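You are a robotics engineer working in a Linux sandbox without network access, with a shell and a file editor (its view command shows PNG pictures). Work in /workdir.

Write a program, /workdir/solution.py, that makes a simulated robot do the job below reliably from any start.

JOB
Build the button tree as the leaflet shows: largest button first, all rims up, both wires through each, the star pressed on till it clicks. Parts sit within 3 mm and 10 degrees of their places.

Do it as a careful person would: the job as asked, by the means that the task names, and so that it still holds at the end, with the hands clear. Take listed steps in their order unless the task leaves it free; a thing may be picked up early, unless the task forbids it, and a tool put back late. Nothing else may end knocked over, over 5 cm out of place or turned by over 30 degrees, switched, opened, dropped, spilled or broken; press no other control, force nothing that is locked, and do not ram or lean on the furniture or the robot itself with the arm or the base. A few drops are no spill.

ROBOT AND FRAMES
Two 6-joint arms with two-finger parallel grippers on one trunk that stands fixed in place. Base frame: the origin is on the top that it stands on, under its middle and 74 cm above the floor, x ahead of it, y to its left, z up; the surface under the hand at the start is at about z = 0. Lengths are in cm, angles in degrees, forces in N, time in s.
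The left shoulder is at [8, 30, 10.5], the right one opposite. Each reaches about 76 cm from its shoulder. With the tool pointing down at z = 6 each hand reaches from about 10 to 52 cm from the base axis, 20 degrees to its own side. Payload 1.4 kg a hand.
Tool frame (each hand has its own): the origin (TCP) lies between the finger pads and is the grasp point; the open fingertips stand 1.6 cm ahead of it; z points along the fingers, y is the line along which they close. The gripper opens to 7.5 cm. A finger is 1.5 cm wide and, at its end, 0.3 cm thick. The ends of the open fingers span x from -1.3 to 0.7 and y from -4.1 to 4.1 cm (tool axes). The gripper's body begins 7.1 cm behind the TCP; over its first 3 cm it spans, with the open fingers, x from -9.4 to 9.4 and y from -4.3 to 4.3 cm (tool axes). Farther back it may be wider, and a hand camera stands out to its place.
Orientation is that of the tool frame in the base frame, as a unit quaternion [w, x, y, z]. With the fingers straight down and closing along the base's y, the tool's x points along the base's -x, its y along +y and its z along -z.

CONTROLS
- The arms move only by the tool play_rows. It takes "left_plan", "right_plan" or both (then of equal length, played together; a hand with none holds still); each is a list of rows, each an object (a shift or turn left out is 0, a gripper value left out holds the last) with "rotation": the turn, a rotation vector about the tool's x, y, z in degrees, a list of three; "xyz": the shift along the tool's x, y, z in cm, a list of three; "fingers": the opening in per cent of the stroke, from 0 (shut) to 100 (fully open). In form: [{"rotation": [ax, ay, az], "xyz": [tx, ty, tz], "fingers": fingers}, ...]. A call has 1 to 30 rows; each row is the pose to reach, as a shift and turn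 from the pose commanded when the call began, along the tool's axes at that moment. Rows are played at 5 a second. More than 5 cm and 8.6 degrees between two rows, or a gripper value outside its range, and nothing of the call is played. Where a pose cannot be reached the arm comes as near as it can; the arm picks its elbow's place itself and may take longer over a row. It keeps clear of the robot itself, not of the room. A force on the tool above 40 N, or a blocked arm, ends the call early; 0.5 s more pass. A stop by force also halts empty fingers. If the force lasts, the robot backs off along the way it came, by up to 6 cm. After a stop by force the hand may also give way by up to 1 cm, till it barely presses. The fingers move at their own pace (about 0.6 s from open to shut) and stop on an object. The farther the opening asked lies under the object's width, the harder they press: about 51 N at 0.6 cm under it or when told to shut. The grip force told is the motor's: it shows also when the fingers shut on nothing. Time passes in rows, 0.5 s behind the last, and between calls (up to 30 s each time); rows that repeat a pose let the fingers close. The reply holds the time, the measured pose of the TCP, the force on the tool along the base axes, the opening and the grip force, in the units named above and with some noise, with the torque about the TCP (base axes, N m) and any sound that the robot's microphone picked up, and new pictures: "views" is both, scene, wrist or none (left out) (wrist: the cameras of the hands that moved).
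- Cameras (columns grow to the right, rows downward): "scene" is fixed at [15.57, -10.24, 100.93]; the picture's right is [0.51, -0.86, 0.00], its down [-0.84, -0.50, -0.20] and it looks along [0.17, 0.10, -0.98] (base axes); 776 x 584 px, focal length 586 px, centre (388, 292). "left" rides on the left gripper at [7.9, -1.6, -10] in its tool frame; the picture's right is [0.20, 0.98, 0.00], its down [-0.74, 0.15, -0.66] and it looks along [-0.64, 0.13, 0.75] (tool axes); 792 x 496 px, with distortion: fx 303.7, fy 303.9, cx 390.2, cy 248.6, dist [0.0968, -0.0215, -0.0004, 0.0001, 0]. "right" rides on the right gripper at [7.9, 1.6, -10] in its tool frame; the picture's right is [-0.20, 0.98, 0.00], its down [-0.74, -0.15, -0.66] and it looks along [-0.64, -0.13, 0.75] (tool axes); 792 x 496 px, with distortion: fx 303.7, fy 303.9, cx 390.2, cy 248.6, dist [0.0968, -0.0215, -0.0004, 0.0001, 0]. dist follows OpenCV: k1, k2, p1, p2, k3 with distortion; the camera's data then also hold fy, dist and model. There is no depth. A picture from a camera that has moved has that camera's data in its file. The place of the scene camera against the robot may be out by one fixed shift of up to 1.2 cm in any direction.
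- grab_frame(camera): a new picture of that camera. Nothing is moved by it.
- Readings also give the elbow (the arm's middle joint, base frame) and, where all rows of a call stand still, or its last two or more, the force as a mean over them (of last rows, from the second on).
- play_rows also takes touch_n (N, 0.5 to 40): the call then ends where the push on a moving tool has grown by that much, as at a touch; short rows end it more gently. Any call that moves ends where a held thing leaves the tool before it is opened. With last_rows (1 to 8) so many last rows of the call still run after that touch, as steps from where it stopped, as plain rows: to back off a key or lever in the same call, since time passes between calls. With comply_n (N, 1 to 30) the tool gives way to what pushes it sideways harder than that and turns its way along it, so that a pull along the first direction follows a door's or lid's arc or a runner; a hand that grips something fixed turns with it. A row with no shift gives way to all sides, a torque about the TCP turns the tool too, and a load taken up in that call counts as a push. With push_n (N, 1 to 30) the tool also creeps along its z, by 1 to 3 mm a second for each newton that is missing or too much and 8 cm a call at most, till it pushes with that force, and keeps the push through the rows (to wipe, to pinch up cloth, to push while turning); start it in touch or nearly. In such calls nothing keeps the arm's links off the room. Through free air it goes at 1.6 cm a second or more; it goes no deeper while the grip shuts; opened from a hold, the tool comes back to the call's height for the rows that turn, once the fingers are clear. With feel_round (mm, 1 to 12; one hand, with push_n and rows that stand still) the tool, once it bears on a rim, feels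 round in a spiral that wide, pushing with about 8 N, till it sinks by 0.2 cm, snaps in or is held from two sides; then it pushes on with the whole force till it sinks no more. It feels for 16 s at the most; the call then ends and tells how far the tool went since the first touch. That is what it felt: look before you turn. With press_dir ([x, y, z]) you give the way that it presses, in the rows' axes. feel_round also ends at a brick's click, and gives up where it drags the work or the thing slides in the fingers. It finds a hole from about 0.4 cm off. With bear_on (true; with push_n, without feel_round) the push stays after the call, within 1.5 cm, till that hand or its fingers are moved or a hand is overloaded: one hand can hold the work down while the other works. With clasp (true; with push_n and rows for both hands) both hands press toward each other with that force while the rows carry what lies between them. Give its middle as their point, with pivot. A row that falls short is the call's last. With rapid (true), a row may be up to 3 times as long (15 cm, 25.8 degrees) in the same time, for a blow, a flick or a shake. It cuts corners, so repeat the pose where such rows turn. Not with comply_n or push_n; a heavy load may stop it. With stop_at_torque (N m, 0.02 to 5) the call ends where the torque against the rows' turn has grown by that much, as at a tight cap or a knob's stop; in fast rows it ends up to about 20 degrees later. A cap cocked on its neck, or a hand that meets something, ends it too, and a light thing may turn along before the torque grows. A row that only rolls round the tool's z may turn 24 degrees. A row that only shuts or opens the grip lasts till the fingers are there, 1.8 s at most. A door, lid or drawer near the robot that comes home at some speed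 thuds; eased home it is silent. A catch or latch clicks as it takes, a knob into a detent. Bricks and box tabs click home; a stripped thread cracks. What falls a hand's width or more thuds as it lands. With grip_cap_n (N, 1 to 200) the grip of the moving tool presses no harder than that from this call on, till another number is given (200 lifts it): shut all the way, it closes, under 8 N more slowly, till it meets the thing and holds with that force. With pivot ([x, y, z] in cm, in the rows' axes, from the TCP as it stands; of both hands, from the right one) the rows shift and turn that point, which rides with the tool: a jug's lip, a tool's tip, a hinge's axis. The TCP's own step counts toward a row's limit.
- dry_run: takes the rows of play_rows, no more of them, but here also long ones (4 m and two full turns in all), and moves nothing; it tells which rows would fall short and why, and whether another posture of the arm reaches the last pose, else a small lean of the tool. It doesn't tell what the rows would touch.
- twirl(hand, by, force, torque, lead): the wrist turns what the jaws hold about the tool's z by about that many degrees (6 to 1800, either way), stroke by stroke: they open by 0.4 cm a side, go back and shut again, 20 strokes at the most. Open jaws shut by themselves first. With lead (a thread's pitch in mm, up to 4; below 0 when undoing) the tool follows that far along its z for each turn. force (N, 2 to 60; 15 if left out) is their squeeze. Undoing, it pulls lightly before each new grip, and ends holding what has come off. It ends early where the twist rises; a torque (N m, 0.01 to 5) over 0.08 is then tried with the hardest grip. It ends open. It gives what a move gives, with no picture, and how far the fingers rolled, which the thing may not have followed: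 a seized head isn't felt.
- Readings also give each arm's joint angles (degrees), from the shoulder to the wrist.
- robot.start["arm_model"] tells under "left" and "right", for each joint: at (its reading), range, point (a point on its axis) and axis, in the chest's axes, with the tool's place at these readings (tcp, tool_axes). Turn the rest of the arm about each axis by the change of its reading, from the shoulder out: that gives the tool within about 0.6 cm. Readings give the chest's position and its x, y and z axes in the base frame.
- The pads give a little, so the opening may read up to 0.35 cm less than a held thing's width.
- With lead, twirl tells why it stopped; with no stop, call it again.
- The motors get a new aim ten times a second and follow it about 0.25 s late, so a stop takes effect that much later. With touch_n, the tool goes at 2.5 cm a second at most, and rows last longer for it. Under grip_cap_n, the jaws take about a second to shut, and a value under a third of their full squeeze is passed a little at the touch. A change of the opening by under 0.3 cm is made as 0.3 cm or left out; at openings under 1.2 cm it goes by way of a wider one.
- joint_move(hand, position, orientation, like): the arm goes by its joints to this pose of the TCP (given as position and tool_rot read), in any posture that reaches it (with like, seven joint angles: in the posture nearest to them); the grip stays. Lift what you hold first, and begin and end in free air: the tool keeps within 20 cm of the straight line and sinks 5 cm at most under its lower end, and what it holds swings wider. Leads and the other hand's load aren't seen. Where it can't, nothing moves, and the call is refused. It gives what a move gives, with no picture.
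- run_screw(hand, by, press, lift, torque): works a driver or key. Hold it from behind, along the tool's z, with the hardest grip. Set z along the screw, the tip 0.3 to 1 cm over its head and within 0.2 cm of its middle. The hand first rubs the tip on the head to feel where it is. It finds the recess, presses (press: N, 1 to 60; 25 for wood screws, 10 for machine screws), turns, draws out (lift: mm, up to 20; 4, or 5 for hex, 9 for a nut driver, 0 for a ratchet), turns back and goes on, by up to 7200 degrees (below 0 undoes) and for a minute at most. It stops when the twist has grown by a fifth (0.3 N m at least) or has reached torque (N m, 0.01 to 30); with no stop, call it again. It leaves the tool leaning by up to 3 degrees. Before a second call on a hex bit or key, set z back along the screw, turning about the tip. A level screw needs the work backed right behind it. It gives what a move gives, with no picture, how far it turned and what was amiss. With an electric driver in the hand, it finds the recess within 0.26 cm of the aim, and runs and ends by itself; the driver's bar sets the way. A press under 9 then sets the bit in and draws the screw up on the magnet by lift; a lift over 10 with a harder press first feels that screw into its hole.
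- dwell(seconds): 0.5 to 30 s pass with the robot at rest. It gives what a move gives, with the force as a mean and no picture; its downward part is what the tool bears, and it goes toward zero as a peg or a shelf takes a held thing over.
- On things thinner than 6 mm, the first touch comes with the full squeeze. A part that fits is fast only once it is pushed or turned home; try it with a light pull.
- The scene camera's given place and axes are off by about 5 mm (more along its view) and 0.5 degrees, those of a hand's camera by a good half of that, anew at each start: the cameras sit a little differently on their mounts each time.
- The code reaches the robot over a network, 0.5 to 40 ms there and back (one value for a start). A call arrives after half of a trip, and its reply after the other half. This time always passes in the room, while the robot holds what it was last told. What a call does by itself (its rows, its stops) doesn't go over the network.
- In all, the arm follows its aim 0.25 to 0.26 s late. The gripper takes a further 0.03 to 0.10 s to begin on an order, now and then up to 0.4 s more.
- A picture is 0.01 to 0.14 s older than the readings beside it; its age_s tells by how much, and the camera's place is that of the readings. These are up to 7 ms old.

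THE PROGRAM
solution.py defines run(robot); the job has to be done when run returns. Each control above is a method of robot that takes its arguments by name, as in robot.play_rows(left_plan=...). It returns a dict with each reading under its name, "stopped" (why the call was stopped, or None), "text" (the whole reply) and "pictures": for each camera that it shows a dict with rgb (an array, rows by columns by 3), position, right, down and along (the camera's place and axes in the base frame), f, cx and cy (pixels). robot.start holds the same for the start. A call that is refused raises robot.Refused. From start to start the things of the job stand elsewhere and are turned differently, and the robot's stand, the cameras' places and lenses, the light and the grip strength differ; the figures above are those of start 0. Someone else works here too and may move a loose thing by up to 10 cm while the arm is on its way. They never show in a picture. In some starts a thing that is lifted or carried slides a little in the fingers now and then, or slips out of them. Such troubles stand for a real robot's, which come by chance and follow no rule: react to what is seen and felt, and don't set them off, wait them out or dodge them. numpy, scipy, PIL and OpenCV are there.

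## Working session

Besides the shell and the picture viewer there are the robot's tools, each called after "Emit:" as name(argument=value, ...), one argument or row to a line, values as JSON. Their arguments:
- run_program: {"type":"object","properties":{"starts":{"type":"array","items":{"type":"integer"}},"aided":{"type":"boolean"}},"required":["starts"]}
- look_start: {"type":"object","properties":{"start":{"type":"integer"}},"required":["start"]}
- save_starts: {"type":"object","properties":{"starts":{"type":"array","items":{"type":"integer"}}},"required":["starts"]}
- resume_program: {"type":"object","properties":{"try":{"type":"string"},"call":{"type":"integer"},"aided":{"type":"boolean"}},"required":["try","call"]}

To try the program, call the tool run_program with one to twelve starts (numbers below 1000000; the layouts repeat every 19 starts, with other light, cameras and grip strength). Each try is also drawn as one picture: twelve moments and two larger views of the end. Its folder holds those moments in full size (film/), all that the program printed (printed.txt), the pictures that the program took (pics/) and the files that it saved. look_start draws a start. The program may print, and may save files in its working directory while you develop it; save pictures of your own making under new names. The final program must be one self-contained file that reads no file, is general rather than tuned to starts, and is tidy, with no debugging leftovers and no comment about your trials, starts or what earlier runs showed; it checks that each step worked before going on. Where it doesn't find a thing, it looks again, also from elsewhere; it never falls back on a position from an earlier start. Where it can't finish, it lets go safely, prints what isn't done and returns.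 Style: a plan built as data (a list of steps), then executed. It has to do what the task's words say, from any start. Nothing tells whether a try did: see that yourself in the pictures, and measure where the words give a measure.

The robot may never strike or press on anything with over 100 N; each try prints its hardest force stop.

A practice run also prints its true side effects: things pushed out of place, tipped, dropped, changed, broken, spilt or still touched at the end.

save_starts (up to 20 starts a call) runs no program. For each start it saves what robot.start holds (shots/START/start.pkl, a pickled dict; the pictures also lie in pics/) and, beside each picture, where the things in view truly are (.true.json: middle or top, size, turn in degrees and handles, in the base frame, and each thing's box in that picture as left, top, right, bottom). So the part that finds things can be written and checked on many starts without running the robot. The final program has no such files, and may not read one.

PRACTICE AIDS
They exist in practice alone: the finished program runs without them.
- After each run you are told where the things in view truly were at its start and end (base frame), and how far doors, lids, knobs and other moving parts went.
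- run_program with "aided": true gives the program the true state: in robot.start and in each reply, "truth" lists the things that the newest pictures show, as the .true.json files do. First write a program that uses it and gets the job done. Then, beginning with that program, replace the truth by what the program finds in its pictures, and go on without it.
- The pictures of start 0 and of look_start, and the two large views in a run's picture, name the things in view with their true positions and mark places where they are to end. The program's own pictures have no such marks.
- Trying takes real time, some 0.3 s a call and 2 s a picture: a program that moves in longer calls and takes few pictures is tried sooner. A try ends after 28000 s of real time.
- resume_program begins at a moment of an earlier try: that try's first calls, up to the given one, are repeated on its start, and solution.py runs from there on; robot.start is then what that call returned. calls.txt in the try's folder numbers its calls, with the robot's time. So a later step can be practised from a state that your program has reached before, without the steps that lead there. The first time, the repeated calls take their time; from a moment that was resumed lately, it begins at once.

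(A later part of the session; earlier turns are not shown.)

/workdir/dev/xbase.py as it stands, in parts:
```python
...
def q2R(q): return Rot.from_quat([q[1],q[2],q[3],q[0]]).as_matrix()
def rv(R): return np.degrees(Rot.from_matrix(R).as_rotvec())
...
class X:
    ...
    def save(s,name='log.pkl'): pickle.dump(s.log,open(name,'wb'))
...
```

```bash
cd /workdir/runs/003_start0; cat > /workdir/dev/mont.py <<'E'
import sys
from PIL import Image
# usage: mont.py out cols scale [crop l,t,r,b] files...
a=sys.argv[1:]; out=a[0]; cols=int(a[1]); sc=float(a[2]); a=a[3:]; crop=None
if ',' in a[0]: crop=tuple(map(int,a[0].split(','))); a=a[1:]
ims=[Image.open(f).convert('RGB') for f in a]
if crop: ims=[i.crop(crop) for i in ims]
ims=[i.resize((int(i.width*sc),int(i.height*sc)),Image.BICUBIC) for i in ims]
w=max(i.width for i in ims); h=max(i.height for i in ims)
m=Image.new('RGB',(w*cols,h*((len(ims)+cols-1)//cols)))
for j,i in enumerate(ims): m.paste(i,((j%cols)*w,(j//cols)*h))
m.save(out)
E
python3 /workdir/dev/mont.py /tmp/a.png 2 1 pics/002_right.png pics/005_right.png pics/059_right.png pics/064_right.png; grep -E "^(u|v|z)" printed.txt | cut -c1-150 | sed -n '17,48p' | sed 's/right cmd//'
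```

```text
u0  [20.7  1.7 16. ] err [ 2.39 -5.7  -4.61] [  0.73  -0.08 -11.63] F [-1.4, -2.5, -0.5] q [56.1, 17.6, 0.0, 86.6, 75.0, 89.7, 2.7] w 7.5 t 1
v0.1  [20.61  1.74 16.  ] err [ 2.48 -5.73 -4.63] [  0.73  -0.08 -11.63] F [-1.1, -1.6, -0.5] q [56.1, 17.6, 0.0, 86.6, 75.0, 89.7, 2.7] w 7.
v0.2  [20.52  1.78 16.  ] err [ 2.5  -5.72 -4.63] [  0.73  -0.08 -11.53] F [0.1, 0.5, -0.4] q [56.3, 17.6, 0.0, 86.6, 75.0, 89.7, 2.7] w 7.5 
v0.3  [20.43  1.83 16.  ] err [ 2.48 -5.68 -4.62] [  0.73  -0.08 -11.38] F [-0.4, -1.4, -1.1] q [56.6, 17.6, 0.0, 86.6, 75.1, 89.7, 2.8] w 7.
v0.4  [20.34  1.87 16.  ] err [ 2.55 -5.66 -4.6 ] [  0.89  -0.11 -11.27] F [-1.2, -2.0, -0.6] q [56.6, 17.7, 0.0, 86.5, 75.1, 89.7, 2.8] w 7.
v0.6  [20.16  1.95 16.  ] err [ 2.57 -5.68 -4.61] [  0.73  -0.08 -11.38] F [0.0, -0.5, 0.1] q [56.9, 17.7, 0.0, 86.6, 75.0, 89.7, 3.1] w 7.5 
v0.8  [19.97  2.04 16.  ] err [ 2.64 -5.66 -4.64] [  0.73  -0.08 -11.38] F [-0.6, -0.6, 0.2] q [57.2, 17.7, 0.0, 86.5, 75.0, 89.7, 3.4] w 7.5
v0.6  [20.16  1.95 16.  ] err [ 2.53 -5.61 -4.67] [  0.73  -0.08 -11.53] F [-1.2, -1.5, -1.0] q [57.0, 17.8, 0.0, 86.5, 75.1, 89.7, 3.4] w 7.
v0.4  [20.34  1.87 16.  ] err [ 2.43 -5.6  -4.66] [  0.73  -0.08 -11.74] F [-1.2, -0.3, 0.4] q [56.8, 17.8, 0.0, 86.5, 75.0, 89.7, 3.4] w 7.5
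v0.2  [20.52  1.78 16.  ] err [ 2.44 -5.61 -4.67] [  0.67   0.02 -11.99] F [-1.3, -0.7, -0.2] q [56.4, 17.8, 0.0, 86.5, 75.1, 89.7, 3.4] w 7.
v0  [20.7  1.7 16. ] err [ 2.38 -5.62 -4.69] [  0.73  -0.08 -12.3 ] F [-1.4, -0.8, -1.0] q [56.2, 17.8, 0.0, 86.5, 75.0, 89.7, 3.3] w 7.5 t 2
v-0.2  [20.88  1.62 16.  ] err [ 2.34 -5.61 -4.67] [  0.73  -0.08 -12.3 ] F [-1.0, -1.1, -0.7] q [55.9, 17.8, 0.0, 86.5, 75.0, 89.7, 3.1] w 7
v-0.4  [21.06  1.53 16.  ] err [ 2.34 -5.67 -4.65] [  0.73  -0.08 -12.4 ] F [-1.2, -0.1, -0.2] q [55.5, 17.7, 0.0, 86.5, 75.0, 89.7, 2.8] w 7
v-0.6  [21.24  1.45 16.  ] err [ 2.33 -5.7  -4.66] [  0.73  -0.08 -12.4 ] F [0.1, 0.1, -0.5] q [55.2, 17.7, 0.0, 86.6, 75.0, 89.7, 2.5] w 7.5
v-0.8  [21.43  1.36 16.  ] err [ 2.35 -5.8  -4.67] [  0.73  -0.08 -12.4 ] F [-0.5, 0.2, -0.2] q [54.8, 17.7, 0.0, 86.6, 75.0, 89.7, 2.0] w 7.
v-0.4  [21.06  1.53 16.  ] err [ 2.5  -5.8  -4.66] [  0.79  -0.17 -11.79] F [0.3, -0.9, -1.9] q [55.3, 17.8, 0.0, 86.5, 75.0, 89.7, 2.0] w 7.
v0  [20.7  1.7 16. ] err [ 2.6  -5.72 -4.63] [  0.89  -0.11 -11.38] F [-1.1, -3.4, -1.3] q [55.9, 17.8, 0.0, 86.4, 75.1, 89.7, 2.1] w 7.5 t 2
z0.1  [20.7  1.7 16.1] err [ 2.6  -5.71 -4.73] [  0.89  -0.11 -11.38] F [-2.1, -3.0, -1.6] q [55.9, 17.8, 0.0, 86.3, 75.1, 89.7, 2.1] w 7.5 t
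z0.2  [20.7  1.7 16.2] err [ 2.64 -5.63 -4.73] [  0.95  -0.21 -11.38] F [-1.3, -2.6, -0.3] q [55.9, 17.9, 0.0, 86.0, 75.2, 89.7, 2.1] w 7.5 t
z0.3  [20.7  1.7 16.3] err [ 2.64 -5.69 -4.76] [  0.89  -0.11 -11.38] F [-0.9, -2.2, -1.3] q [55.9, 17.9, 0.0, 85.9, 75.5, 89.7, 2.1] w 7.5 t
z0.4  [20.7  1.7 16.4] err [ 2.57 -5.65 -4.71] [  0.89  -0.11 -11.38] F [-1.1, -1.5, -1.7] q [56.0, 17.9, 0.0, 85.6, 75.8, 89.7, 2.1] w 7.5 t
z0.6  [20.7  1.7 16.6] err [ 2.63 -5.6  -4.67] [  0.95  -0.21 -11.38] F [-2.0, -2.5, -0.6] q [56.0, 17.9, 0.0, 85.0, 76.2, 89.7, 2.2] w 7.5 t
z0.8  [20.7  1.7 16.8] err [ 2.58 -5.66 -4.81] [  0.73  -0.08 -11.38] F [-1.3, -1.4, -2.3] q [56.0, 17.9, 0.0, 84.9, 76.5, 89.7, 2.2] w 7.5 t
z0.6  [20.7  1.7 16.6] err [ 2.59 -5.65 -4.6 ] [  0.89  -0.11 -11.27] F [-0.3, -1.7, 0.4] q [56.0, 17.9, 0.0, 84.8, 76.5, 89.7, 2.2] w 7.5 t 
z0.4  [20.7  1.7 16.4] err [ 2.52 -5.74 -4.59] [  0.51   0.05 -11.38] F [1.1, 0.2, 0.9] q [56.0, 17.9, 0.0, 85.2, 76.4, 89.7, 2.2] w 7.5 t 33
z0.2  [20.7  1.7 16.2] err [ 2.47 -5.82 -4.66] [  0.29   0.19 -11.38] F [1.6, 0.6, 1.2] q [56.0, 17.9, 0.0, 85.9, 75.9, 89.7, 2.2] w 7.5 t 34
z0  [20.7  1.7 16. ] err [ 2.45 -5.82 -4.68] [  0.29   0.19 -11.38] F [1.8, 0.4, 1.4] q [56.0, 17.9, 0.0, 86.4, 75.4, 89.7, 2.2] w 7.5 t 35.2
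z-0.2  [20.7  1.7 15.8] err [ 2.48 -5.81 -4.59] [  0.35   0.09 -11.38] F [0.0, 0.9, 1.6] q [56.0, 17.9, 0.0, 86.7, 75.1, 89.7, 2.2] w 7.5 t 3
z-0.4  [20.7  1.7 15.6] err [ 2.47 -5.8  -4.58] [  0.35   0.09 -11.38] F [1.1, 0.8, 0.3] q [56.0, 17.9, 0.0, 87.1, 74.7, 89.7, 2.3] w 7.5 t 3
z-0.6  [20.7  1.7 15.4] err [ 2.42 -5.85 -4.63] [  0.29   0.19 -11.38] F [0.5, 0.3, 1.9] q [56.0, 17.9, 0.0, 87.7, 74.2, 89.7, 2.3] w 7.5 t 3
z-0.8  [20.7  1.7 15.2] err [ 2.46 -5.83 -4.66] [  0.29   0.19 -11.38] F [0.3, 0.8, 0.5] q [56.0, 17.9, 0.0, 88.2, 73.7, 89.7, 2.3] w 7.5 t 3
z-0.4  [20.7  1.7 15.6] err [ 2.53 -5.7  -4.87] [  0.67   0.02 -11.38] F [-0.1, -1.2, -0.8] q [56.0, 17.9, 0.0, 87.7, 73.8, 89.7, 2.3] w 7.5 
```

View /tmp/a.png

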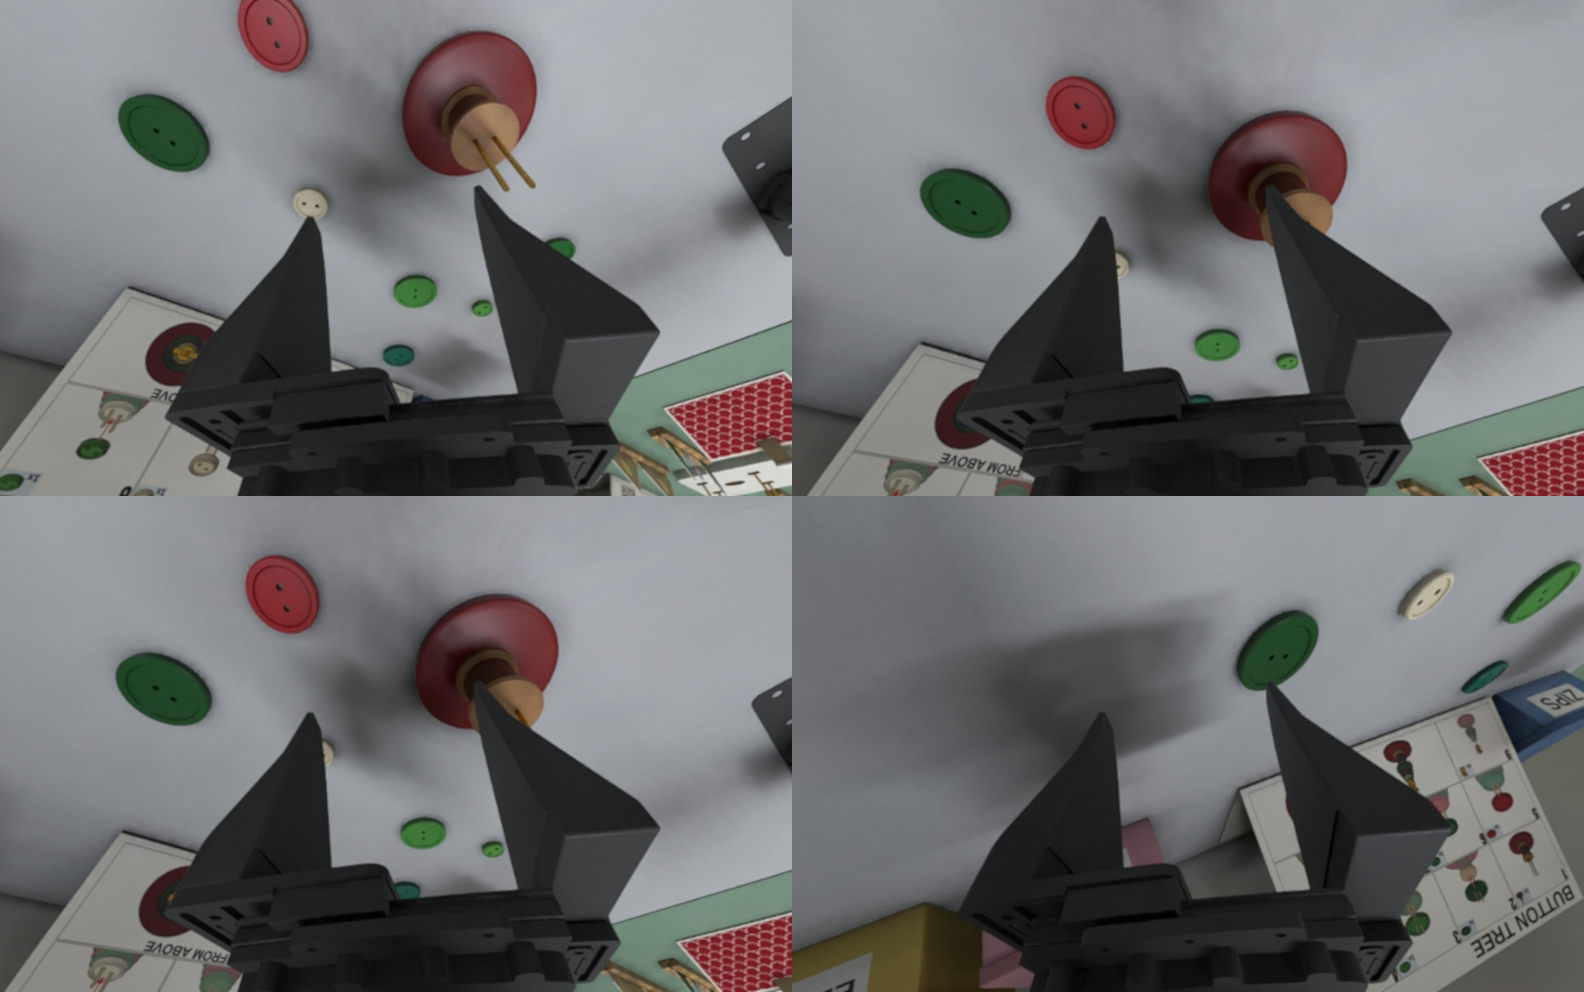

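```bash
cd /workdir/runs/003_start0; python3 - <<'E'
from PIL import Image
a=Image.open('pics/002_right.png'); b=Image.open('pics/063_right.png')
m=Image.new('RGB',(1500,900))
m.paste(a.crop((395,25,545,205)).resize((750,900),Image.BICUBIC),(0,0))
m.paste(a.crop((225,0,320,75)).resize((570,450),Image.BICUBIC),(750,0))
m.paste(a.crop((115,90,215,175)).resize((530,450),Image.BICUBIC),(750,450))
m.save('/tmp/a.png')
E
cd /workdir/dev; cat > kin.py <<'E'
import numpy as np
from scipy.spatial.transform import Rotation as Rot
class Kin:
    def __init__(s,start,h):
        m=start['arm_model'][h]; idx=[i for i,a in enumerate(m['axis']) if np.linalg.norm(a)>.5]
        s.idx=idx; c=np.array(start['chest position'])
        s.at=np.array(m['at'])[idx]; s.rng=np.array(m['range'])[idx]
        s.pt=np.array(m['point'])[idx]+c; s.ax=np.array(m['axis'])[idx]; s.ax/=np.linalg.norm(s.ax,axis=1)[:,None]
        s.tcp=np.array(m['tcp'])+c; s.R=Rot.from_matrix(np.array(m['tool_axes']).T).as_matrix()
    def fk(s,q,full=False):
        R=np.eye(3); t=np.zeros(3); P=[];A=[]
        for k in range(6):
            P.append(R@s.pt[k]+t); A.append(R@s.ax[k])
            Q=Rot.from_rotvec(np.radians(q[k]-s.at[k])*s.ax[k]).as_matrix()
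            t=R@(s.pt[k]-Q@s.pt[k])+t; R=R@Q
        if full: return R@s.tcp+t,R@s.R,np.array(P),np.array(A)
        return R@s.tcp+t,R@s.R
E
python3 - <<'E'
import pickle,numpy as np
from kin import *
from xbase import *
L=pickle.load(open('../runs/003_start0/log.pkl','rb'))
K=Kin(L[0][1],'right')
for tag,o,c in L[::5]:
    if 'right_position' not in o: continue
    q=np.array(o['right_joint angles'])[K.idx]
    p,R=K.fk(q)
    print(tag,np.round(p-o['right_position'],2),np.round(rv(R@q2R(o['right_tool_rot']).T),2))
np.set_printoptions(precision=3,suppress=True)
for h in ('left','right'):
  K=Kin(L[0][1],h)
  p,R,P,A=K.fk([0,0,90,0,90,0],True); print(p,R,P,A,sep='\n')
for tag,o,c in L:
    if 'right' in o.get('pictures',{}) and 'right_position' in o:
        pc=o['pictures']['right']; R=q2R(o['right_tool_rot'])
        print(tag,R.T@(pc['position']-o['right_position']),R.T@pc['along'],R.T@pc['right'])
E
```

```text
start [-0.02  0.03  0.03] [ 0.06 -0.05 -0.02]
b [ 0.02  0.01 -0.05] [-0.03 -0.03 -0.09]
u0.6 [ 0.02  0.   -0.01] [0.03 0.01 0.02]
u0 [ 0.02 -0.02  0.02] [0.01 0.04 0.02]
u-0.4 [-0.04  0.01  0.03] [0.01 0.07 0.02]
v0.4 [ 0.   -0.04 -0.02] [-0.13  0.07 -0.04]
v0.2 [-0.01 -0.03  0.  ] [-0.01 -0.03 -0.12]
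v-0.8 [-0.03  0.03  0.01] [ 0.02 -0.    0.09]
z0.3 [-0.04 -0.01 -0.01] [-0.13  0.06  0.06]
z0.4 [-0.02  0.01  0.04] [ 0.06 -0.03  0.06]
z-0.6 [-0.    0.01  0.  ] [ 0.02 -0.02 -0.04]
tilt40 [-0.03  0.02  0.  ] [ 0.04  0.05 -0.01]
btn15 [-0.01  0.01 -0.  ] [ 0.12  0.08 -0.02]
[56.529 30.001 38.506]
[[ 0.  0.  1.]
 [-0.  1. -0.]
 [-1. -0.  0.]]
[[ 6.    30.     6.41 ]
 [ 8.    29.998 10.5  ]
 [ 7.998 30.    36.906]
 [32.494 29.997 42.908]
 [39.898 30.002 46.856]
 [43.425 29.996 42.906]]
[[ 0.  0. -1.]
 [ 0.  1.  0.]
 [ 0.  1. -0.]
 [ 0.  1. -0.]
 [-0.  0.  1.]
 [-1.  0. -0.]]
[ 56.525 -29.997  38.507]
[[-0.  0.  1.]
 [-0.  1. -0.]
 [-1. -0. -0.]]
[[  6.    -30.      6.41 ]
 [  8.    -29.996  10.5  ]
 [  7.999 -30.001  36.907]
 [ 32.494 -29.999  42.905]
 [ 39.902 -30.002  46.853]
 [ 43.425 -30.003  42.909]]
[[ 0.  0.  1.]
 [ 0.  1.  0.]
 [ 0.  1.  0.]
 [ 0.  1.  0.]
 [-0.  0. -1.]
 [ 1. -0. -0.]]
start [  7.876   1.571 -10.048] [-0.643 -0.133  0.754] [-0.203  0.979  0.   ]
over [  7.903   1.604 -10.035] [-0.642 -0.134  0.754] [-0.204  0.979  0.001]
a [  7.855   1.568 -10.028] [-0.642 -0.135  0.754] [-0.203  0.979  0.002]
b [  7.868   1.613 -10.008] [-0.642 -0.133  0.755] [-0.203  0.979  0.   ]
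u0.8 [  7.89    1.583 -10.08 ] [-0.641 -0.133  0.756] [-0.203  0.979 -0.001]
u0 [  7.875   1.556 -10.063] [-0.642 -0.132  0.755] [-0.203  0.979 -0.001]
u-0.8 [  7.892   1.58  -10.053] [-0.642 -0.133  0.755] [-0.203  0.979 -0.001]
u0 [  7.902   1.557 -10.035] [-0.642 -0.133  0.755] [-0.203  0.979 -0.   ]
v0.8 [  7.895   1.593 -10.034] [-0.643 -0.131  0.755] [-0.201  0.979 -0.001]
v0 [  7.904   1.577 -10.084] [-0.642 -0.133  0.755] [-0.203  0.979 -0.   ]
v-0.8 [  7.881   1.595 -10.074] [-0.642 -0.133  0.755] [-0.203  0.979  0.   ]
v0 [  7.849   1.592 -10.054] [-0.642 -0.133  0.756] [-0.201  0.98   0.001]
z0.8 [  7.911   1.581 -10.045] [-0.643 -0.132  0.754] [-0.201  0.98  -0.   ]
z0 [  7.887   1.579 -10.043] [-0.643 -0.134  0.754] [-0.203  0.979  0.   ]
z-0.8 [  7.915   1.583 -10.033] [-0.643 -0.134  0.754] [-0.203  0.979  0.001]
z0 [  7.9    1.58 -10.04] [-0.642 -0.133  0.755] [-0.204  0.979 -0.001]
tilt40 [  7.893   1.589 -10.04 ] [-0.642 -0.133  0.755] [-0.203  0.979 -0.001]
btn15 [  7.854   1.614 -10.038] [-0.642 -0.134  0.755] [-0.204  0.979  0.001]
btn8 [  7.831   1.607 -10.023] [-0.643 -0.136  0.754] [-0.204  0.979  0.003]
btn4 [  7.83    1.567 -10.052] [-0.641 -0.133  0.756] [-0.202  0.979  0.001]
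star10 [  7.849   1.56  -10.048] [-0.643 -0.132  0.755] [-0.202  0.979 -0.001]
star5 [  7.885   1.56  -10.062] [-0.642 -0.134  0.755] [-0.203  0.979  0.   ]
```

View /tmp/a.png

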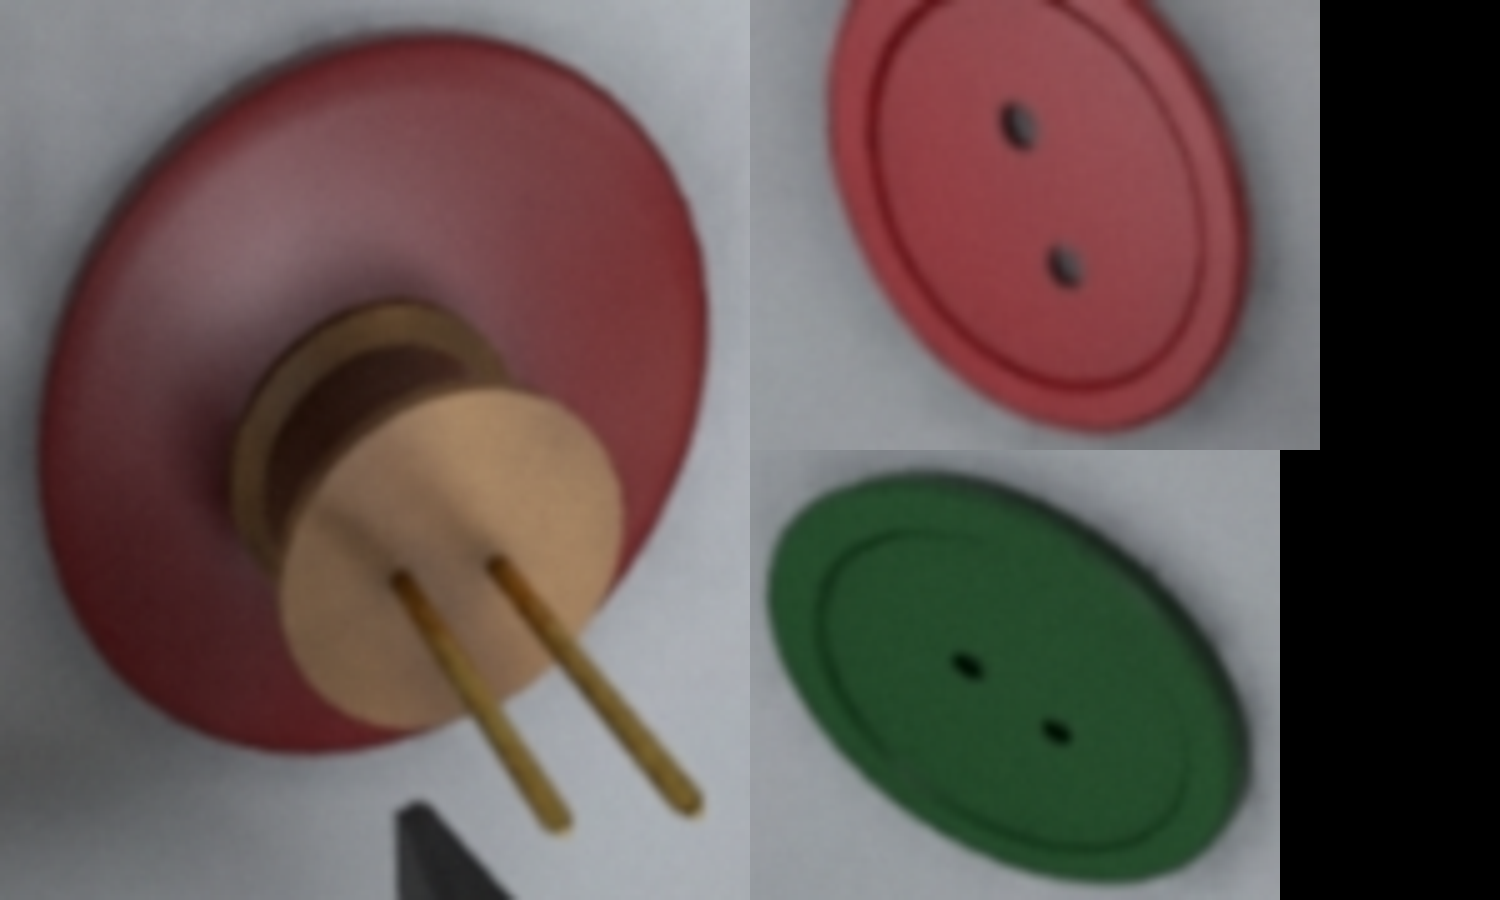

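```bash
cd /workdir/dev
cat > xbase.py <<'E'
import numpy as np, pickle, time
from scipy.spatial.transform import Rotation as Rot
np.set_printoptions(precision=2,suppress=True,linewidth=160)
R0=np.diag([-1.,1,-1]); UP=np.array([0,0,1.])
def Rz(d): return Rot.from_euler('z',d,degrees=True).as_matrix()
def Ry(d): return Rot.from_euler('y',d,degrees=True).as_matrix()
def Rx(d): return Rot.from_euler('x',d,degrees=True).as_matrix()
def q2R(q): return Rot.from_quat([q[1],q[2],q[3],q[0]]).as_matrix()
def rv(R): return np.degrees(Rot.from_matrix(R).as_rotvec())
def vr(v): return Rot.from_rotvec(np.radians(v)).as_matrix()
def tool(yaw,tilt): return Rz(yaw)@Ry(-tilt)@R0
SG={'right':1,'left':-1}
LO=np.array([-148,-88,2,-88,2,-118.]); HI=np.array([173,118,175,88,178,118.])
FA=np.hypot(24.5,6); FB=np.degrees(np.arctan2(6,24.5))
def base(h): return np.array([6,-30.*SG[h],0])
def azim(h,p): d=np.array(p)-base(h); return np.degrees(np.arctan2(d[1],d[0]))
def fk(h,q):
    s=SG[h]; A=Rz(s*q[0]); p=base(h)+A@[2,0,10.5]
    A=A@Ry(q[1]); p=p+A@[0,0,26.4]; A=A@Ry(q[2]-90); p=p+A@[24.5,0,6]
    A=A@Ry(q[3]); p=p+A@[7.4,0,0]; A=A@Rz(-s*(q[4]-90))@Rx(s*q[5])@Ry(90)
    return p+A@[4.4,0,16.63],A
def ik(h,p,R):
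    s=SG[h]; W=p-R@[4.4,0,16.63]; a=azim(h,W)
    ph,b,c=Rot.from_matrix(Rz(-a)@R@Ry(-90)).as_euler('YZX',degrees=True)
    r=np.hypot(*(W-base(h))[:2])-2-7.4*np.cos(np.radians(ph)); z=W[2]-10.5+7.4*np.sin(np.radians(ph))
    d=np.hypot(r,z); ce=(d*d-26.4**2-FA**2)/(2*26.4*FA)
    if abs(ce)>1: return None
    e=np.arccos(ce); q2=np.degrees(np.arctan2(r,z)-np.arctan2(FA*np.sin(e),26.4+FA*ce)); q3=np.degrees(e)+FB
    return np.array([s*a,q2,q3,ph-q2-q3+90,90-s*b,s*c])
def margin(h,p,R):
    q=ik(h,p,R)
    return -99 if q is None else min((q-LO).min(),(HI-q).min(),q[2]-FB-10)
class X:
    def __init__(s,robot):
        s.r=robot; s.last=robot.start; s.log=[]; s.truth={}
        s.rec('start',robot.start)
    def pose(s,h): return np.array(s.last[h+'_position']),q2R(s.last[h+'_tool_rot'])
    def q(s,h): return np.array(s.last[h+'_joint angles'])[[0,1,3,4,5,6]]
    def rec(s,tag,o):
        if 'left_position' in o: s.last=o
        for t in o.get('truth') or []:
            s.truth[t['size'][0] if t['name']=='coat button' else t['name']]=t
        s.log.append((tag,dict(o)))
        return o
    def go(s,h,p,R=None,step=3.,rstep=6.,hold=0,tag='',fingers=None,**kw):
        p0,Q0=s.pose(h); p=np.array(p,float); R=Q0 if R is None else R
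        w=rv(Q0.T@R); n=max(1,int(np.ceil(max(np.linalg.norm(p-p0)/step,np.linalg.norm(w)/rstep))))
        poses=[(p0+(p-p0)*k/n,Q0@vr(w*k/n)) for k in range(1,n+1)]+[(p,R)]*hold
        return s.play(h,poses,tag,fingers,**kw)
    def by(s,h,d,**kw): return s.go(h,s.pose(h)[0]+d,**kw)
    def goq(s,h,p,R,tag='',**kw):
        q0=s.q(h); q1=ik(h,np.array(p,float),R); n=1
        while True:
            P=[s.pose(h)]+[fk(h,q0+(q1-q0)*k/n) for k in range(1,n+1)]
            if all(np.linalg.norm(a[0]-b[0])<4 and np.linalg.norm(rv(a[1].T@b[1]))<7.5 for a,b in zip(P,P[1:])): break
            n+=1
        return s.play(h,P[1:],tag,**kw)
    def play(s,h,poses,tag='',fingers=None,**kw):
        views=kw.pop('views',None); a,A=s.pose(h)
        for i in range(0,len(poses),30):
            rows=[]
            for p,R in poses[i:i+30]:
                row={'xyz':(A.T@(p-a)).tolist(),'rotation':rv(A.T@R).tolist()}
                if fingers is not None: row['fingers']=fingers
                rows.append(row)
            k=dict(kw)
            if views and i+30>=len(poses): k['views']=views
            o=s.r.play_rows(**{h+'_plan':rows},**k); a,A=p,R
            s.rec(tag,o)
            extra=[l for l in o['text'].split('\n') if not l.startswith(('left_','right_','chest','t:'))]
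            if extra: print('   !',extra)
            if o['stopped']: print('STOP',o['stopped']); break
        pm,Rm=s.pose(h)
        print(tag,h,'at',pm,'err',pm-p,rv(Rm@R.T),'F',o[h+'_wrist_force'],'w',o[h+'_width'],o[h+'_grasp_force'],'t',o['t'])
        return o
    def pic(s,cam,tag=''):
        return s.rec(tag,s.r.grab_frame(camera=cam))
    def save(s,name='log.pkl'): pickle.dump(s.log,open(name,'wb'))
E
cat > e2.py <<'E'
def run(robot):
    x=X(robot); rng=np.random.default_rng(1)
    for h in ('right','left'):
        n=0; home=x.pose(h)
        x.goq(h,base(h)+[30,0,22],tool(0,25),tag='up',views='wrist')
        while n<22:
            p=np.array([rng.uniform(15,38),rng.uniform(-25,10)*SG[h],rng.uniform(18,26)])
            R=tool(azim(h,p)+rng.uniform(-70,70),rng.uniform(-5,35))
            if margin(h,p,R)<4: continue
            cam=p+R@[7.9,0,-10]; look=R@[-.5,0,.85]; hit=cam-look*cam[2]/look[2]
            if np.linalg.norm(hit[:2]-[32,3])>16: continue
            q0=x.q(h); q1=ik(h,p,R)
            if min(fk(h,q0+(q1-q0)*t)[0][2] for t in np.linspace(0,1,9))<17: continue
            x.goq(h,p,R,tag=f'c{n}',views='wrist'); n+=1
            if n%7==0:
                for d in ([1,0,0],[0,1,0],[0,0,1]):
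                    for sg in (1,-1):
                        x.go(h,p+sg*np.array(d),R,tag='off'); x.go(h,p,R,tag=f'h{n}',views='wrist')
        x.goq(h,base(h)+[28,-6*SG[h],22],tool(0,25),tag='up',views='both')
    x.save()
E
python3 - <<'E'
from xbase import *
print(fk('right',[0.2,24.8,72.9,81.9,89.6,0.8]), ik('left',np.array([39.97,29.69,11.44]),q2R([0.004,-0.004,1.0,-0.004])))
for t in (0,15,25,35,45,60,75,90):
    print(t,[ (r,int(margin('right',base('right')+[r,0,16],tool(0,t)))) for r in range(16,70,4)])
for t in (-35,-15,0,15,25,35):
    print('low',t,[ (r,int(margin('right',base('right')+[r,0,1.5],tool(0,t)))) for r in range(8,66,4)])
E
cat xbase.py e2.py > ../solution.py
```

```text
(array([ 39.92, -29.7 ,  13.07]), array([[-1.  ,  0.01,  0.01],
       [ 0.01,  1.  ,  0.01],
       [-0.01,  0.01, -1.  ]])) [ 0.21 24.56 76.95 78.03 89.55  0.67]
0 [(16, 2), (20, 4), (24, 4), (28, 3), (32, 0), (36, -5), (40, -99), (44, -99), (48, -99), (52, -99), (56, -99), (60, -99), (64, -99), (68, -99)]
15 [(16, 11), (20, 15), (24, 17), (28, 18), (32, 18), (36, 16), (40, 12), (44, 5), (48, -99), (52, -99), (56, -99), (60, -99), (64, -99), (68, -99)]
25 [(16, 17), (20, 23), (24, 26), (28, 29), (32, 30), (36, 30), (40, 28), (44, 24), (48, 18), (52, -99), (56, -99), (60, -99), (64, -99), (68, -99)]
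35 [(16, 23), (20, 30), (24, 36), (28, 39), (32, 42), (36, 43), (40, 43), (44, 41), (48, 38), (52, 29), (56, -99), (60, -99), (64, -99), (68, -99)]
45 [(16, 29), (20, 38), (24, 43), (28, 47), (32, 52), (36, 57), (40, 58), (44, 58), (48, 56), (52, 51), (56, 35), (60, 7), (64, -99), (68, -99)]
60 [(16, 13), (20, 23), (24, 30), (28, 33), (32, 37), (36, 42), (40, 49), (44, 56), (48, 65), (52, 75), (56, 63), (60, 49), (64, 31), (68, -99)]
75 [(16, -5), (20, 6), (24, 17), (28, 18), (32, 21), (36, 26), (40, 32), (44, 40), (48, 48), (52, 58), (56, 68), (60, 70), (64, 57), (68, 40)]
90 [(16, -62), (20, -14), (24, 3), (28, 3), (32, 6), (36, 12), (40, 19), (44, 28), (48, 33), (52, 35), (56, 38), (60, 42), (64, 47), (68, 53)]
low -35 [(8, 21), (12, 18), (16, 14), (20, 10), (24, 4), (28, -1), (32, -11), (36, -99), (40, -99), (44, -99), (48, -99), (52, -99), (56, -99), (60, -99), (64, -99)]
low -15 [(8, 27), (12, 28), (16, 28), (20, 26), (24, 23), (28, 19), (32, 14), (36, 7), (40, -4), (44, -99), (48, -99), (52, -99), (56, -99), (60, -99), (64, -99)]
low 0 [(8, 22), (12, 28), (16, 35), (20, 38), (24, 37), (28, 35), (32, 32), (36, 28), (40, 22), (44, 13), (48, -99), (52, -99), (56, -99), (60, -99), (64, -99)]
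low 15 [(8, 16), (12, 20), (16, 25), (20, 32), (24, 39), (28, 48), (32, 51), (36, 49), (40, 45), (44, 40), (48, 33), (52, 14), (56, -99), (60, -99), (64, -99)]
low 25 [(8, 14), (12, 15), (16, 18), (20, 23), (24, 30), (28, 38), (32, 46), (36, 56), (40, 60), (44, 57), (48, 52), (52, 42), (56, 18), (60, -99), (64, -99)]
low 35 [(8, 0), (12, 10), (16, 12), (20, 15), (24, 21), (28, 28), (32, 36), (36, 44), (40, 54), (44, 64), (48, 70), (52, 61), (56, 45), (60, 22), (64, -99)]
```

Emit:
run_program(
  starts=[0,9],
  aided=true,
)

```text
start 0: the program ran to its end; ended at 131 s after 120 calls; force stops 0; side effects: none; picture: runs/004_start0/film.png
truly, at the start (base frame, cm): tree stand middle [20.7, 1.7, 6.4], turned 138.0 degrees; coat button middle [37.4, -15.0, 0.4], turned 80.0 degrees; coat button middle [38.2, 12.8, 0.4], turned -137.0 degrees; coat button middle [49.8, 20.4, 0.4], turned -172.0 degrees; coat button middle [25.8, -11.7, 0.4], turned 49.0 degrees; coat button middle [24.1, 20.3, 0.4], turned -93.0 degrees; coat button middle [35.5, -3.4, 0.4], turned 117.0 degrees; coat button middle [35.0, 21.6, 0.4], turned 11.0 degrees; tree star middle [12.2, -15.6, 0.9], turned 144.0 degrees; stock box middle [66.5, -32.5, 4.1], turned -90.0 degrees; stock box middle [66.5, 39.5, 4.1], turned -90.0 degrees; leaflet middle [66.3, 8.5, 13.3], turned -88.0 degrees; stock box middle [66.5, -52.5, 4.1], turned -90.0 degrees
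truly, at the end (base frame, cm): tree stand middle [20.7, 1.7, 6.4], turned 138.0 degrees; coat button middle [37.4, -15.0, 0.4], turned 80.0 degrees; coat button middle [38.2, 12.8, 0.4], turned -137.0 degrees; coat button middle [49.8, 20.4, 0.4], turned -172.0 degrees; coat button middle [25.8, -11.7, 0.4], turned 49.0 degrees; coat button middle [24.1, 20.3, 0.4], turned -93.0 degrees; coat button middle [35.5, -3.4, 0.4], turned 117.0 degrees; coat button middle [35.0, 21.6, 0.4], turned 11.0 degrees; tree star middle [12.2, -15.6, 0.9], turned 144.0 degrees; stock box middle [66.5, -32.5, 4.1], turned -90.0 degrees; stock box middle [66.5, 39.5, 4.1], turned -90.0 degrees; stock box middle [66.5, -52.5, 4.1], turned -90.0 degrees; leaflet middle [66.3, 8.5, 13.3], turned -88.0 degrees; cottage roof middle [24.0, 74.5, 4.5], turned -90.0 degrees
 left at [17.41  4.26 18.2 ] err [ 0.   -0.03  0.01] [ 0.33 -0.25  1.71] F [-0.6, 1.9, -1.4] w 7.5 0.1 t 119.0
   ! ["left joints allow a turn about the tool's z of: [180.0, -70.0]"]
h21 left at [16.56  4.59 18.18] err [ 0.15  0.3  -0.01] [ 0.51  0.05 -0.02] F [1.0, -1.6, 1.4] w 7.5 0.1 t 119.7
   ! ["left joints allow a turn about the tool's z of: [180.0, -70.0]"]
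off left at [15.41  4.45 18.22] err [0.   0.16 0.03] [ 0.38  0.06 -1.3 ] F [1.1, -1.3, 1.4] w 7.5 0.0 t 120.4
   ! ["left joints allow a turn about the tool's z of: [180.0, -70.0]"]
h21 left at [16.23  4.32 18.2 ] err [-0.18  0.03  0.01] [0.13 0.11 0.42] F [-1.1, 2.1, -0.4] w 7.5 0.0 t 121.1
   ! ["left joints allow a turn about the tool's z of: [180.0, -70.0]"]
off left at [16.36  5.17 18.14] err [-0.05 -0.12 -0.05] [0.02 0.25 0.64] F [0.6, -3.1, 0.6] w 7.5 0.0 t 121.8
   ! ["left joints allow a turn about the tool's z of: [180.0, -70.0]"]
h21 left at [16.3  4.4 18.2] err [-0.11  0.11  0.01] [-0.42 -0.16 -0.43] F [-0.1, 1.8, -1.6] w 7.5 0.0 t 122.5
   ! ["left joints allow a turn about the tool's z of: [180.0, -70.0]"]
off left at [16.52  2.95 18.17] err [ 0.11 -0.34 -0.02] [-0.63 -0.14 -0.69] F [-0.7, 1.6, -1.4] w 7.5 0.1 t 123.2
   ! ["left joints allow a turn about the tool's z of: [180.0, -70.0]"]
h21 left at [16.42  4.14 18.17] err [ 0.01 -0.15 -0.02] [0.04 0.24 0.41] F [0.0, -1.6, 1.6] w 7.5 0.1 t 123.9
   ! ["left joints allow a turn about the tool's z of: [180.0, -70.0]"]
off left at [16.36  4.27 19.13] err [-0.05 -0.02 -0.06] [-0.21  0.05  0.28] F [-0.2, 0.3, -0.5] w 7.5 0.0 t 124.6
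   ! ["left joints allow a turn about the tool's z of: [180.0, -70.0]"]
h21 left at [16.21  4.77 18.38] err [-0.2   0.48  0.19] [0.78 0.48 0.35] F [-0.3, -1.7, 1.3] w 7.5 0.1 t 125.3
   ! ["left joints allow a turn about the tool's z of: [180.0, -70.0]"]
off left at [16.38  4.3  17.33] err [-0.03  0.01  0.14] [0.27 0.09 0.2 ] F [-0.7, -1.4, 1.2] w 7.5 0.0 t 126.0
   ! ["left joints allow a turn about the tool's z of: [180.0, -70.0]"]
h21 left at [16.65  3.89 18.01] err [ 0.24 -0.4  -0.18] [-0.95 -0.55 -0.36] F [-1.8, 1.5, -1.4] w 7.5 0.1 t 127.0
   ! ["left joints allow a turn about the tool's z of: [170.0, -90.0]"]
c21 left at [14.82 11.38 19.43] err [-0.38  0.47 -0.  ] [1.   1.39 0.74] F [-0.2, 1.0, 1.7] w 7.5 0.1 t 128.3
   ! ["left joints allow a turn about the tool's z of: [110.0, -140.0]"]
up left at [34.54 35.53 22.07] err [ 0.54 -0.47  0.07] [-0.32 -0.77  0.4 ] F [-1.0, 0.2, -1.6] w 7.5 0.1 t 130.8

start 9: the program ran to its end; ended at 134 s after 120 calls; force stops 0; side effects: none; picture: runs/004_start9/film.png
truly, at the start (base frame, cm): tree stand middle [37.2, 8.2, 6.4], turned -121.0 degrees; coat button middle [35.5, -18.6, 0.4], turned 132.0 degrees; coat button middle [25.9, 2.8, 0.4], turned -176.0 degrees; coat button middle [42.3, 25.2, 0.4], turned 158.0 degrees; coat button middle [20.3, -13.8, 0.4], turned -101.0 degrees; coat button middle [21.5, 20.9, 0.4], turned 143.0 degrees; coat button middle [35.2, -5.4, 0.4], turned -31.0 degrees; coat button middle [48.5, 9.3, 0.4], turned -79.0 degrees; tree star middle [10.7, -16.3, 0.9], turned -84.0 degrees; stock box middle [66.5, -32.5, 4.1], turned -90.0 degrees; stock box middle [66.5, 39.5, 4.1], turned -90.0 degrees; leaflet middle [65.7, 4.3, 13.3], turned -96.0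 degrees; stock box middle [66.5, -52.5, 4.1], turned -90.0 degrees
truly, at the end (base frame, cm): tree stand middle [37.2, 8.2, 6.4], turned -121.0 degrees; coat button middle [35.5, -18.6, 0.4], turned 132.0 degrees; coat button middle [25.9, 2.8, 0.4], turned -176.0 degrees; coat button middle [42.3, 25.2, 0.4], turned 158.0 degrees; coat button middle [20.3, -13.8, 0.4], turned -101.0 degrees; coat button middle [21.5, 20.9, 0.4], turned 143.0 degrees; coat button middle [35.2, -5.4, 0.4], turned -31.0 degrees; coat button middle [48.5, 9.3, 0.4], turned -79.0 degrees; tree star middle [10.7, -16.3, 0.9], turned -84.0 degrees; stock box middle [66.5, -32.5, 4.1], turned -90.0 degrees; stock box middle [66.5, 39.5, 4.1], turned -90.0 degrees; stock box middle [66.5, -52.5, 4.1], turned -90.0 degrees
25 18.2 ] err [-0.14 -0.04  0.01] [0.02 0.26 2.15] F [-1.5, 2.3, -1.6] w 7.51 0.0 t 122.0
   ! ["left joints allow a turn about the tool's z of: [180.0, -70.0]"]
h21 left at [16.39  4.13 18.16] err [-0.02 -0.16 -0.03] [ 0.22  0.45 -0.04] F [1.1, -2.2, 1.3] w 7.51 0.0 t 122.7
   ! ["left joints allow a turn about the tool's z of: [180.0, -70.0]"]
off left at [15.4   4.45 18.19] err [-0.01  0.16 -0.  ] [ 0.18  0.44 -1.1 ] F [0.2, -0.6, 2.4] w 7.51 0.0 t 123.5
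   ! ["left joints allow a turn about the tool's z of: [180.0, -70.0]"]
h21 left at [16.05  4.61 18.19] err [-0.36  0.32 -0.  ] [0.16 0.34 0.53] F [-1.3, 2.2, -2.2] w 7.51 0.1 t 124.2
   ! ["left joints allow a turn about the tool's z of: [180.0, -70.0]"]
off left at [16.45  5.1  18.16] err [ 0.04 -0.19 -0.03] [0.03 0.24 0.52] F [0.1, -2.2, 1.0] w 7.51 0.0 t 124.9
   ! ["left joints allow a turn about the tool's z of: [180.0, -70.0]"]
h21 left at [16.39  4.53 18.21] err [-0.02  0.24  0.02] [-0.21 -0.31 -0.41] F [-0.1, 1.7, -0.8] w 7.51 0.1 t 125.7
   ! ["left joints allow a turn about the tool's z of: [180.0, -70.0]"]
off left at [16.63  3.09 18.24] err [ 0.22 -0.2   0.05] [-0.45 -0.4  -0.44] F [-0.4, 2.3, -1.4] w 7.51 0.2 t 126.4
   ! ["left joints allow a turn about the tool's z of: [180.0, -70.0]"]
h21 left at [16.43  4.05 18.14] err [ 0.02 -0.24 -0.05] [-0.   -0.34 -0.17] F [0.5, -2.0, 0.9] w 7.51 0.0 t 127.2
   ! ["left joints allow a turn about the tool's z of: [180.0, -70.0]"]
off left at [16.53  4.25 19.2 ] err [ 0.12 -0.04  0.01] [-0.13 -0.19  0.29] F [-1.5, 2.0, -2.2] w 7.51 0.2 t 128.0
   ! ["left joints allow a turn about the tool's z of: [180.0, -70.0]"]
h21 left at [16.21  4.87 18.19] err [-0.2   0.58 -0.  ] [1.37 0.51 0.28] F [1.7, -2.4, 1.1] w 7.51 0.0 t 128.7
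   ! ["left joints allow a turn about the tool's z of: [180.0, -70.0]"]
off left at [16.37  4.37 17.22] err [-0.04  0.08  0.03] [0.27 0.09 0.2 ] F [1.1, -2.3, 1.3] w 7.51 0.0 t 129.4
   ! ["left joints allow a turn about the tool's z of: [180.0, -70.0]"]
h21 left at [16.66  3.66 18.19] err [ 0.25 -0.63 -0.  ] [-1.73 -0.89  0.06] F [-0.8, 1.1, -1.7] w 7.51 0.1 t 130.1
   ! ["left joints allow a turn about the tool's z of: [170.0, -90.0]"]
c21 left at [14.75 11.35 19.47] err [-0.45  0.44  0.04] [0.83 2.05 0.77] F [0.1, -1.2, 2.8] w 7.51 0.0 t 131.5
   ! ["left joints allow a turn about the tool's z of: [110.0, -140.0]"]
up left at [34.51 35.4  22.23] err [ 0.51 -0.6   0.23] [-0.07 -0.54  0.34] F [-1.8, -0.4, -2.2] w 7.51 0.0 t 134.0
```

```bash
cd /workdir/dev; python3 - <<'E'
import re
s=open('xbase.py').read()
s=s.replace("R0=np.diag","_f=None\ndef say(*a):\n    global _f\n    if _f is None: _f=open('say.txt','w')\n    print(*a,file=_f,flush=True)\nR0=np.diag",1)
s=s.replace("print('   !'","say('   !'").replace("print('STOP'","say('STOP'").replace("print(tag,h,","say(tag,h,").replace("('left_','right_','chest','t:')","('left_','right_','chest','t:','left joints','right joints')")
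open('xbase.py','w').write(s)
E
cat > vis0.py <<'E'
import numpy as np, cv2
from scipy.ndimage import map_coordinates, gaussian_filter1d
from scipy.optimize import least_squares
from xbase import *
class Cam:
    def __init__(s,p):
        s.rgb=p['rgb']; s.img=p['rgb'].astype(np.float32)
        s.C=np.array(p['position'],float); s.R=Rot.from_matrix(np.array([p['right'],p['down'],p['along']]).T).as_matrix()
        s.K=np.array([[p['f'],0,p['cx']],[0,p.get('fy',p['f']),p['cy']],[0,0,1.]]); s.d=np.array(p.get('dist',np.zeros(5)),float)
    def proj(s,P,C=None,R=None):
        C=s.C if C is None else C; R=s.R if R is None else R
        Q=(P-C)@R; z=np.maximum(Q[...,2],1e-3); x=Q[...,0]/z; y=Q[...,1]/z; r=x*x+y*y; k1,k2,p1,p2,k3=s.d
        rr=np.minimum(r,3.5); g=1+rr*(k1+rr*(k2+rr*k3))
        return np.stack([s.K[0,0]*(x*g+2*p1*x*y+p2*(r+2*x*x))+s.K[0,2],s.K[1,1]*(y*g+p1*(r+2*y*y)+2*p2*x*y)+s.K[1,2]],-1)
    def ray(s,px):
        u=cv2.undistortPointsIter(np.array(px,float).reshape(-1,1,2),s.K,s.d,None,None,(3,30,1e-6)).reshape(-1,2)
        d=np.c_[u,np.ones(len(u))]@s.R.T
        return d/np.linalg.norm(d,axis=1)[:,None]
    def sample(s,px):
        return cv2.remap(s.img,px[...,0].astype(np.float32),px[...,1].astype(np.float32),cv2.INTER_LINEAR,borderMode=cv2.BORDER_REPLICATE)
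E
python3 - <<'E'
import pickle
from vis0 import *
from PIL import Image, ImageDraw
L=pickle.load(open('../runs/004_start0/log.pkl','rb'))
T=L[0][1]['truth']
ims=[]
for tag,o in L:
  for h in ('left','right'):
    if tag in('c1','c5','c12') and h in o['pictures']:
        c=Cam(o['pictures'][h]); im=c.rgb.copy()
        for t in T:
            if t['name']=='coat button':
                a=np.linspace(0,6.283,40); P=np.array(t['centre'])+np.c_[np.cos(a)*t['size'][0]/2,np.sin(a)*t['size'][0]/2,a*0+.4]
                cv2.polylines(im,[c.proj(P).astype(np.int32)],True,(255,0,255),1)
        ims.append(im)
Image.fromarray(np.vstack([np.hstack(ims[i:i+2]) for i in(0,2,4)])).save('/tmp/a.png')
E
```

```text
(no output)
```

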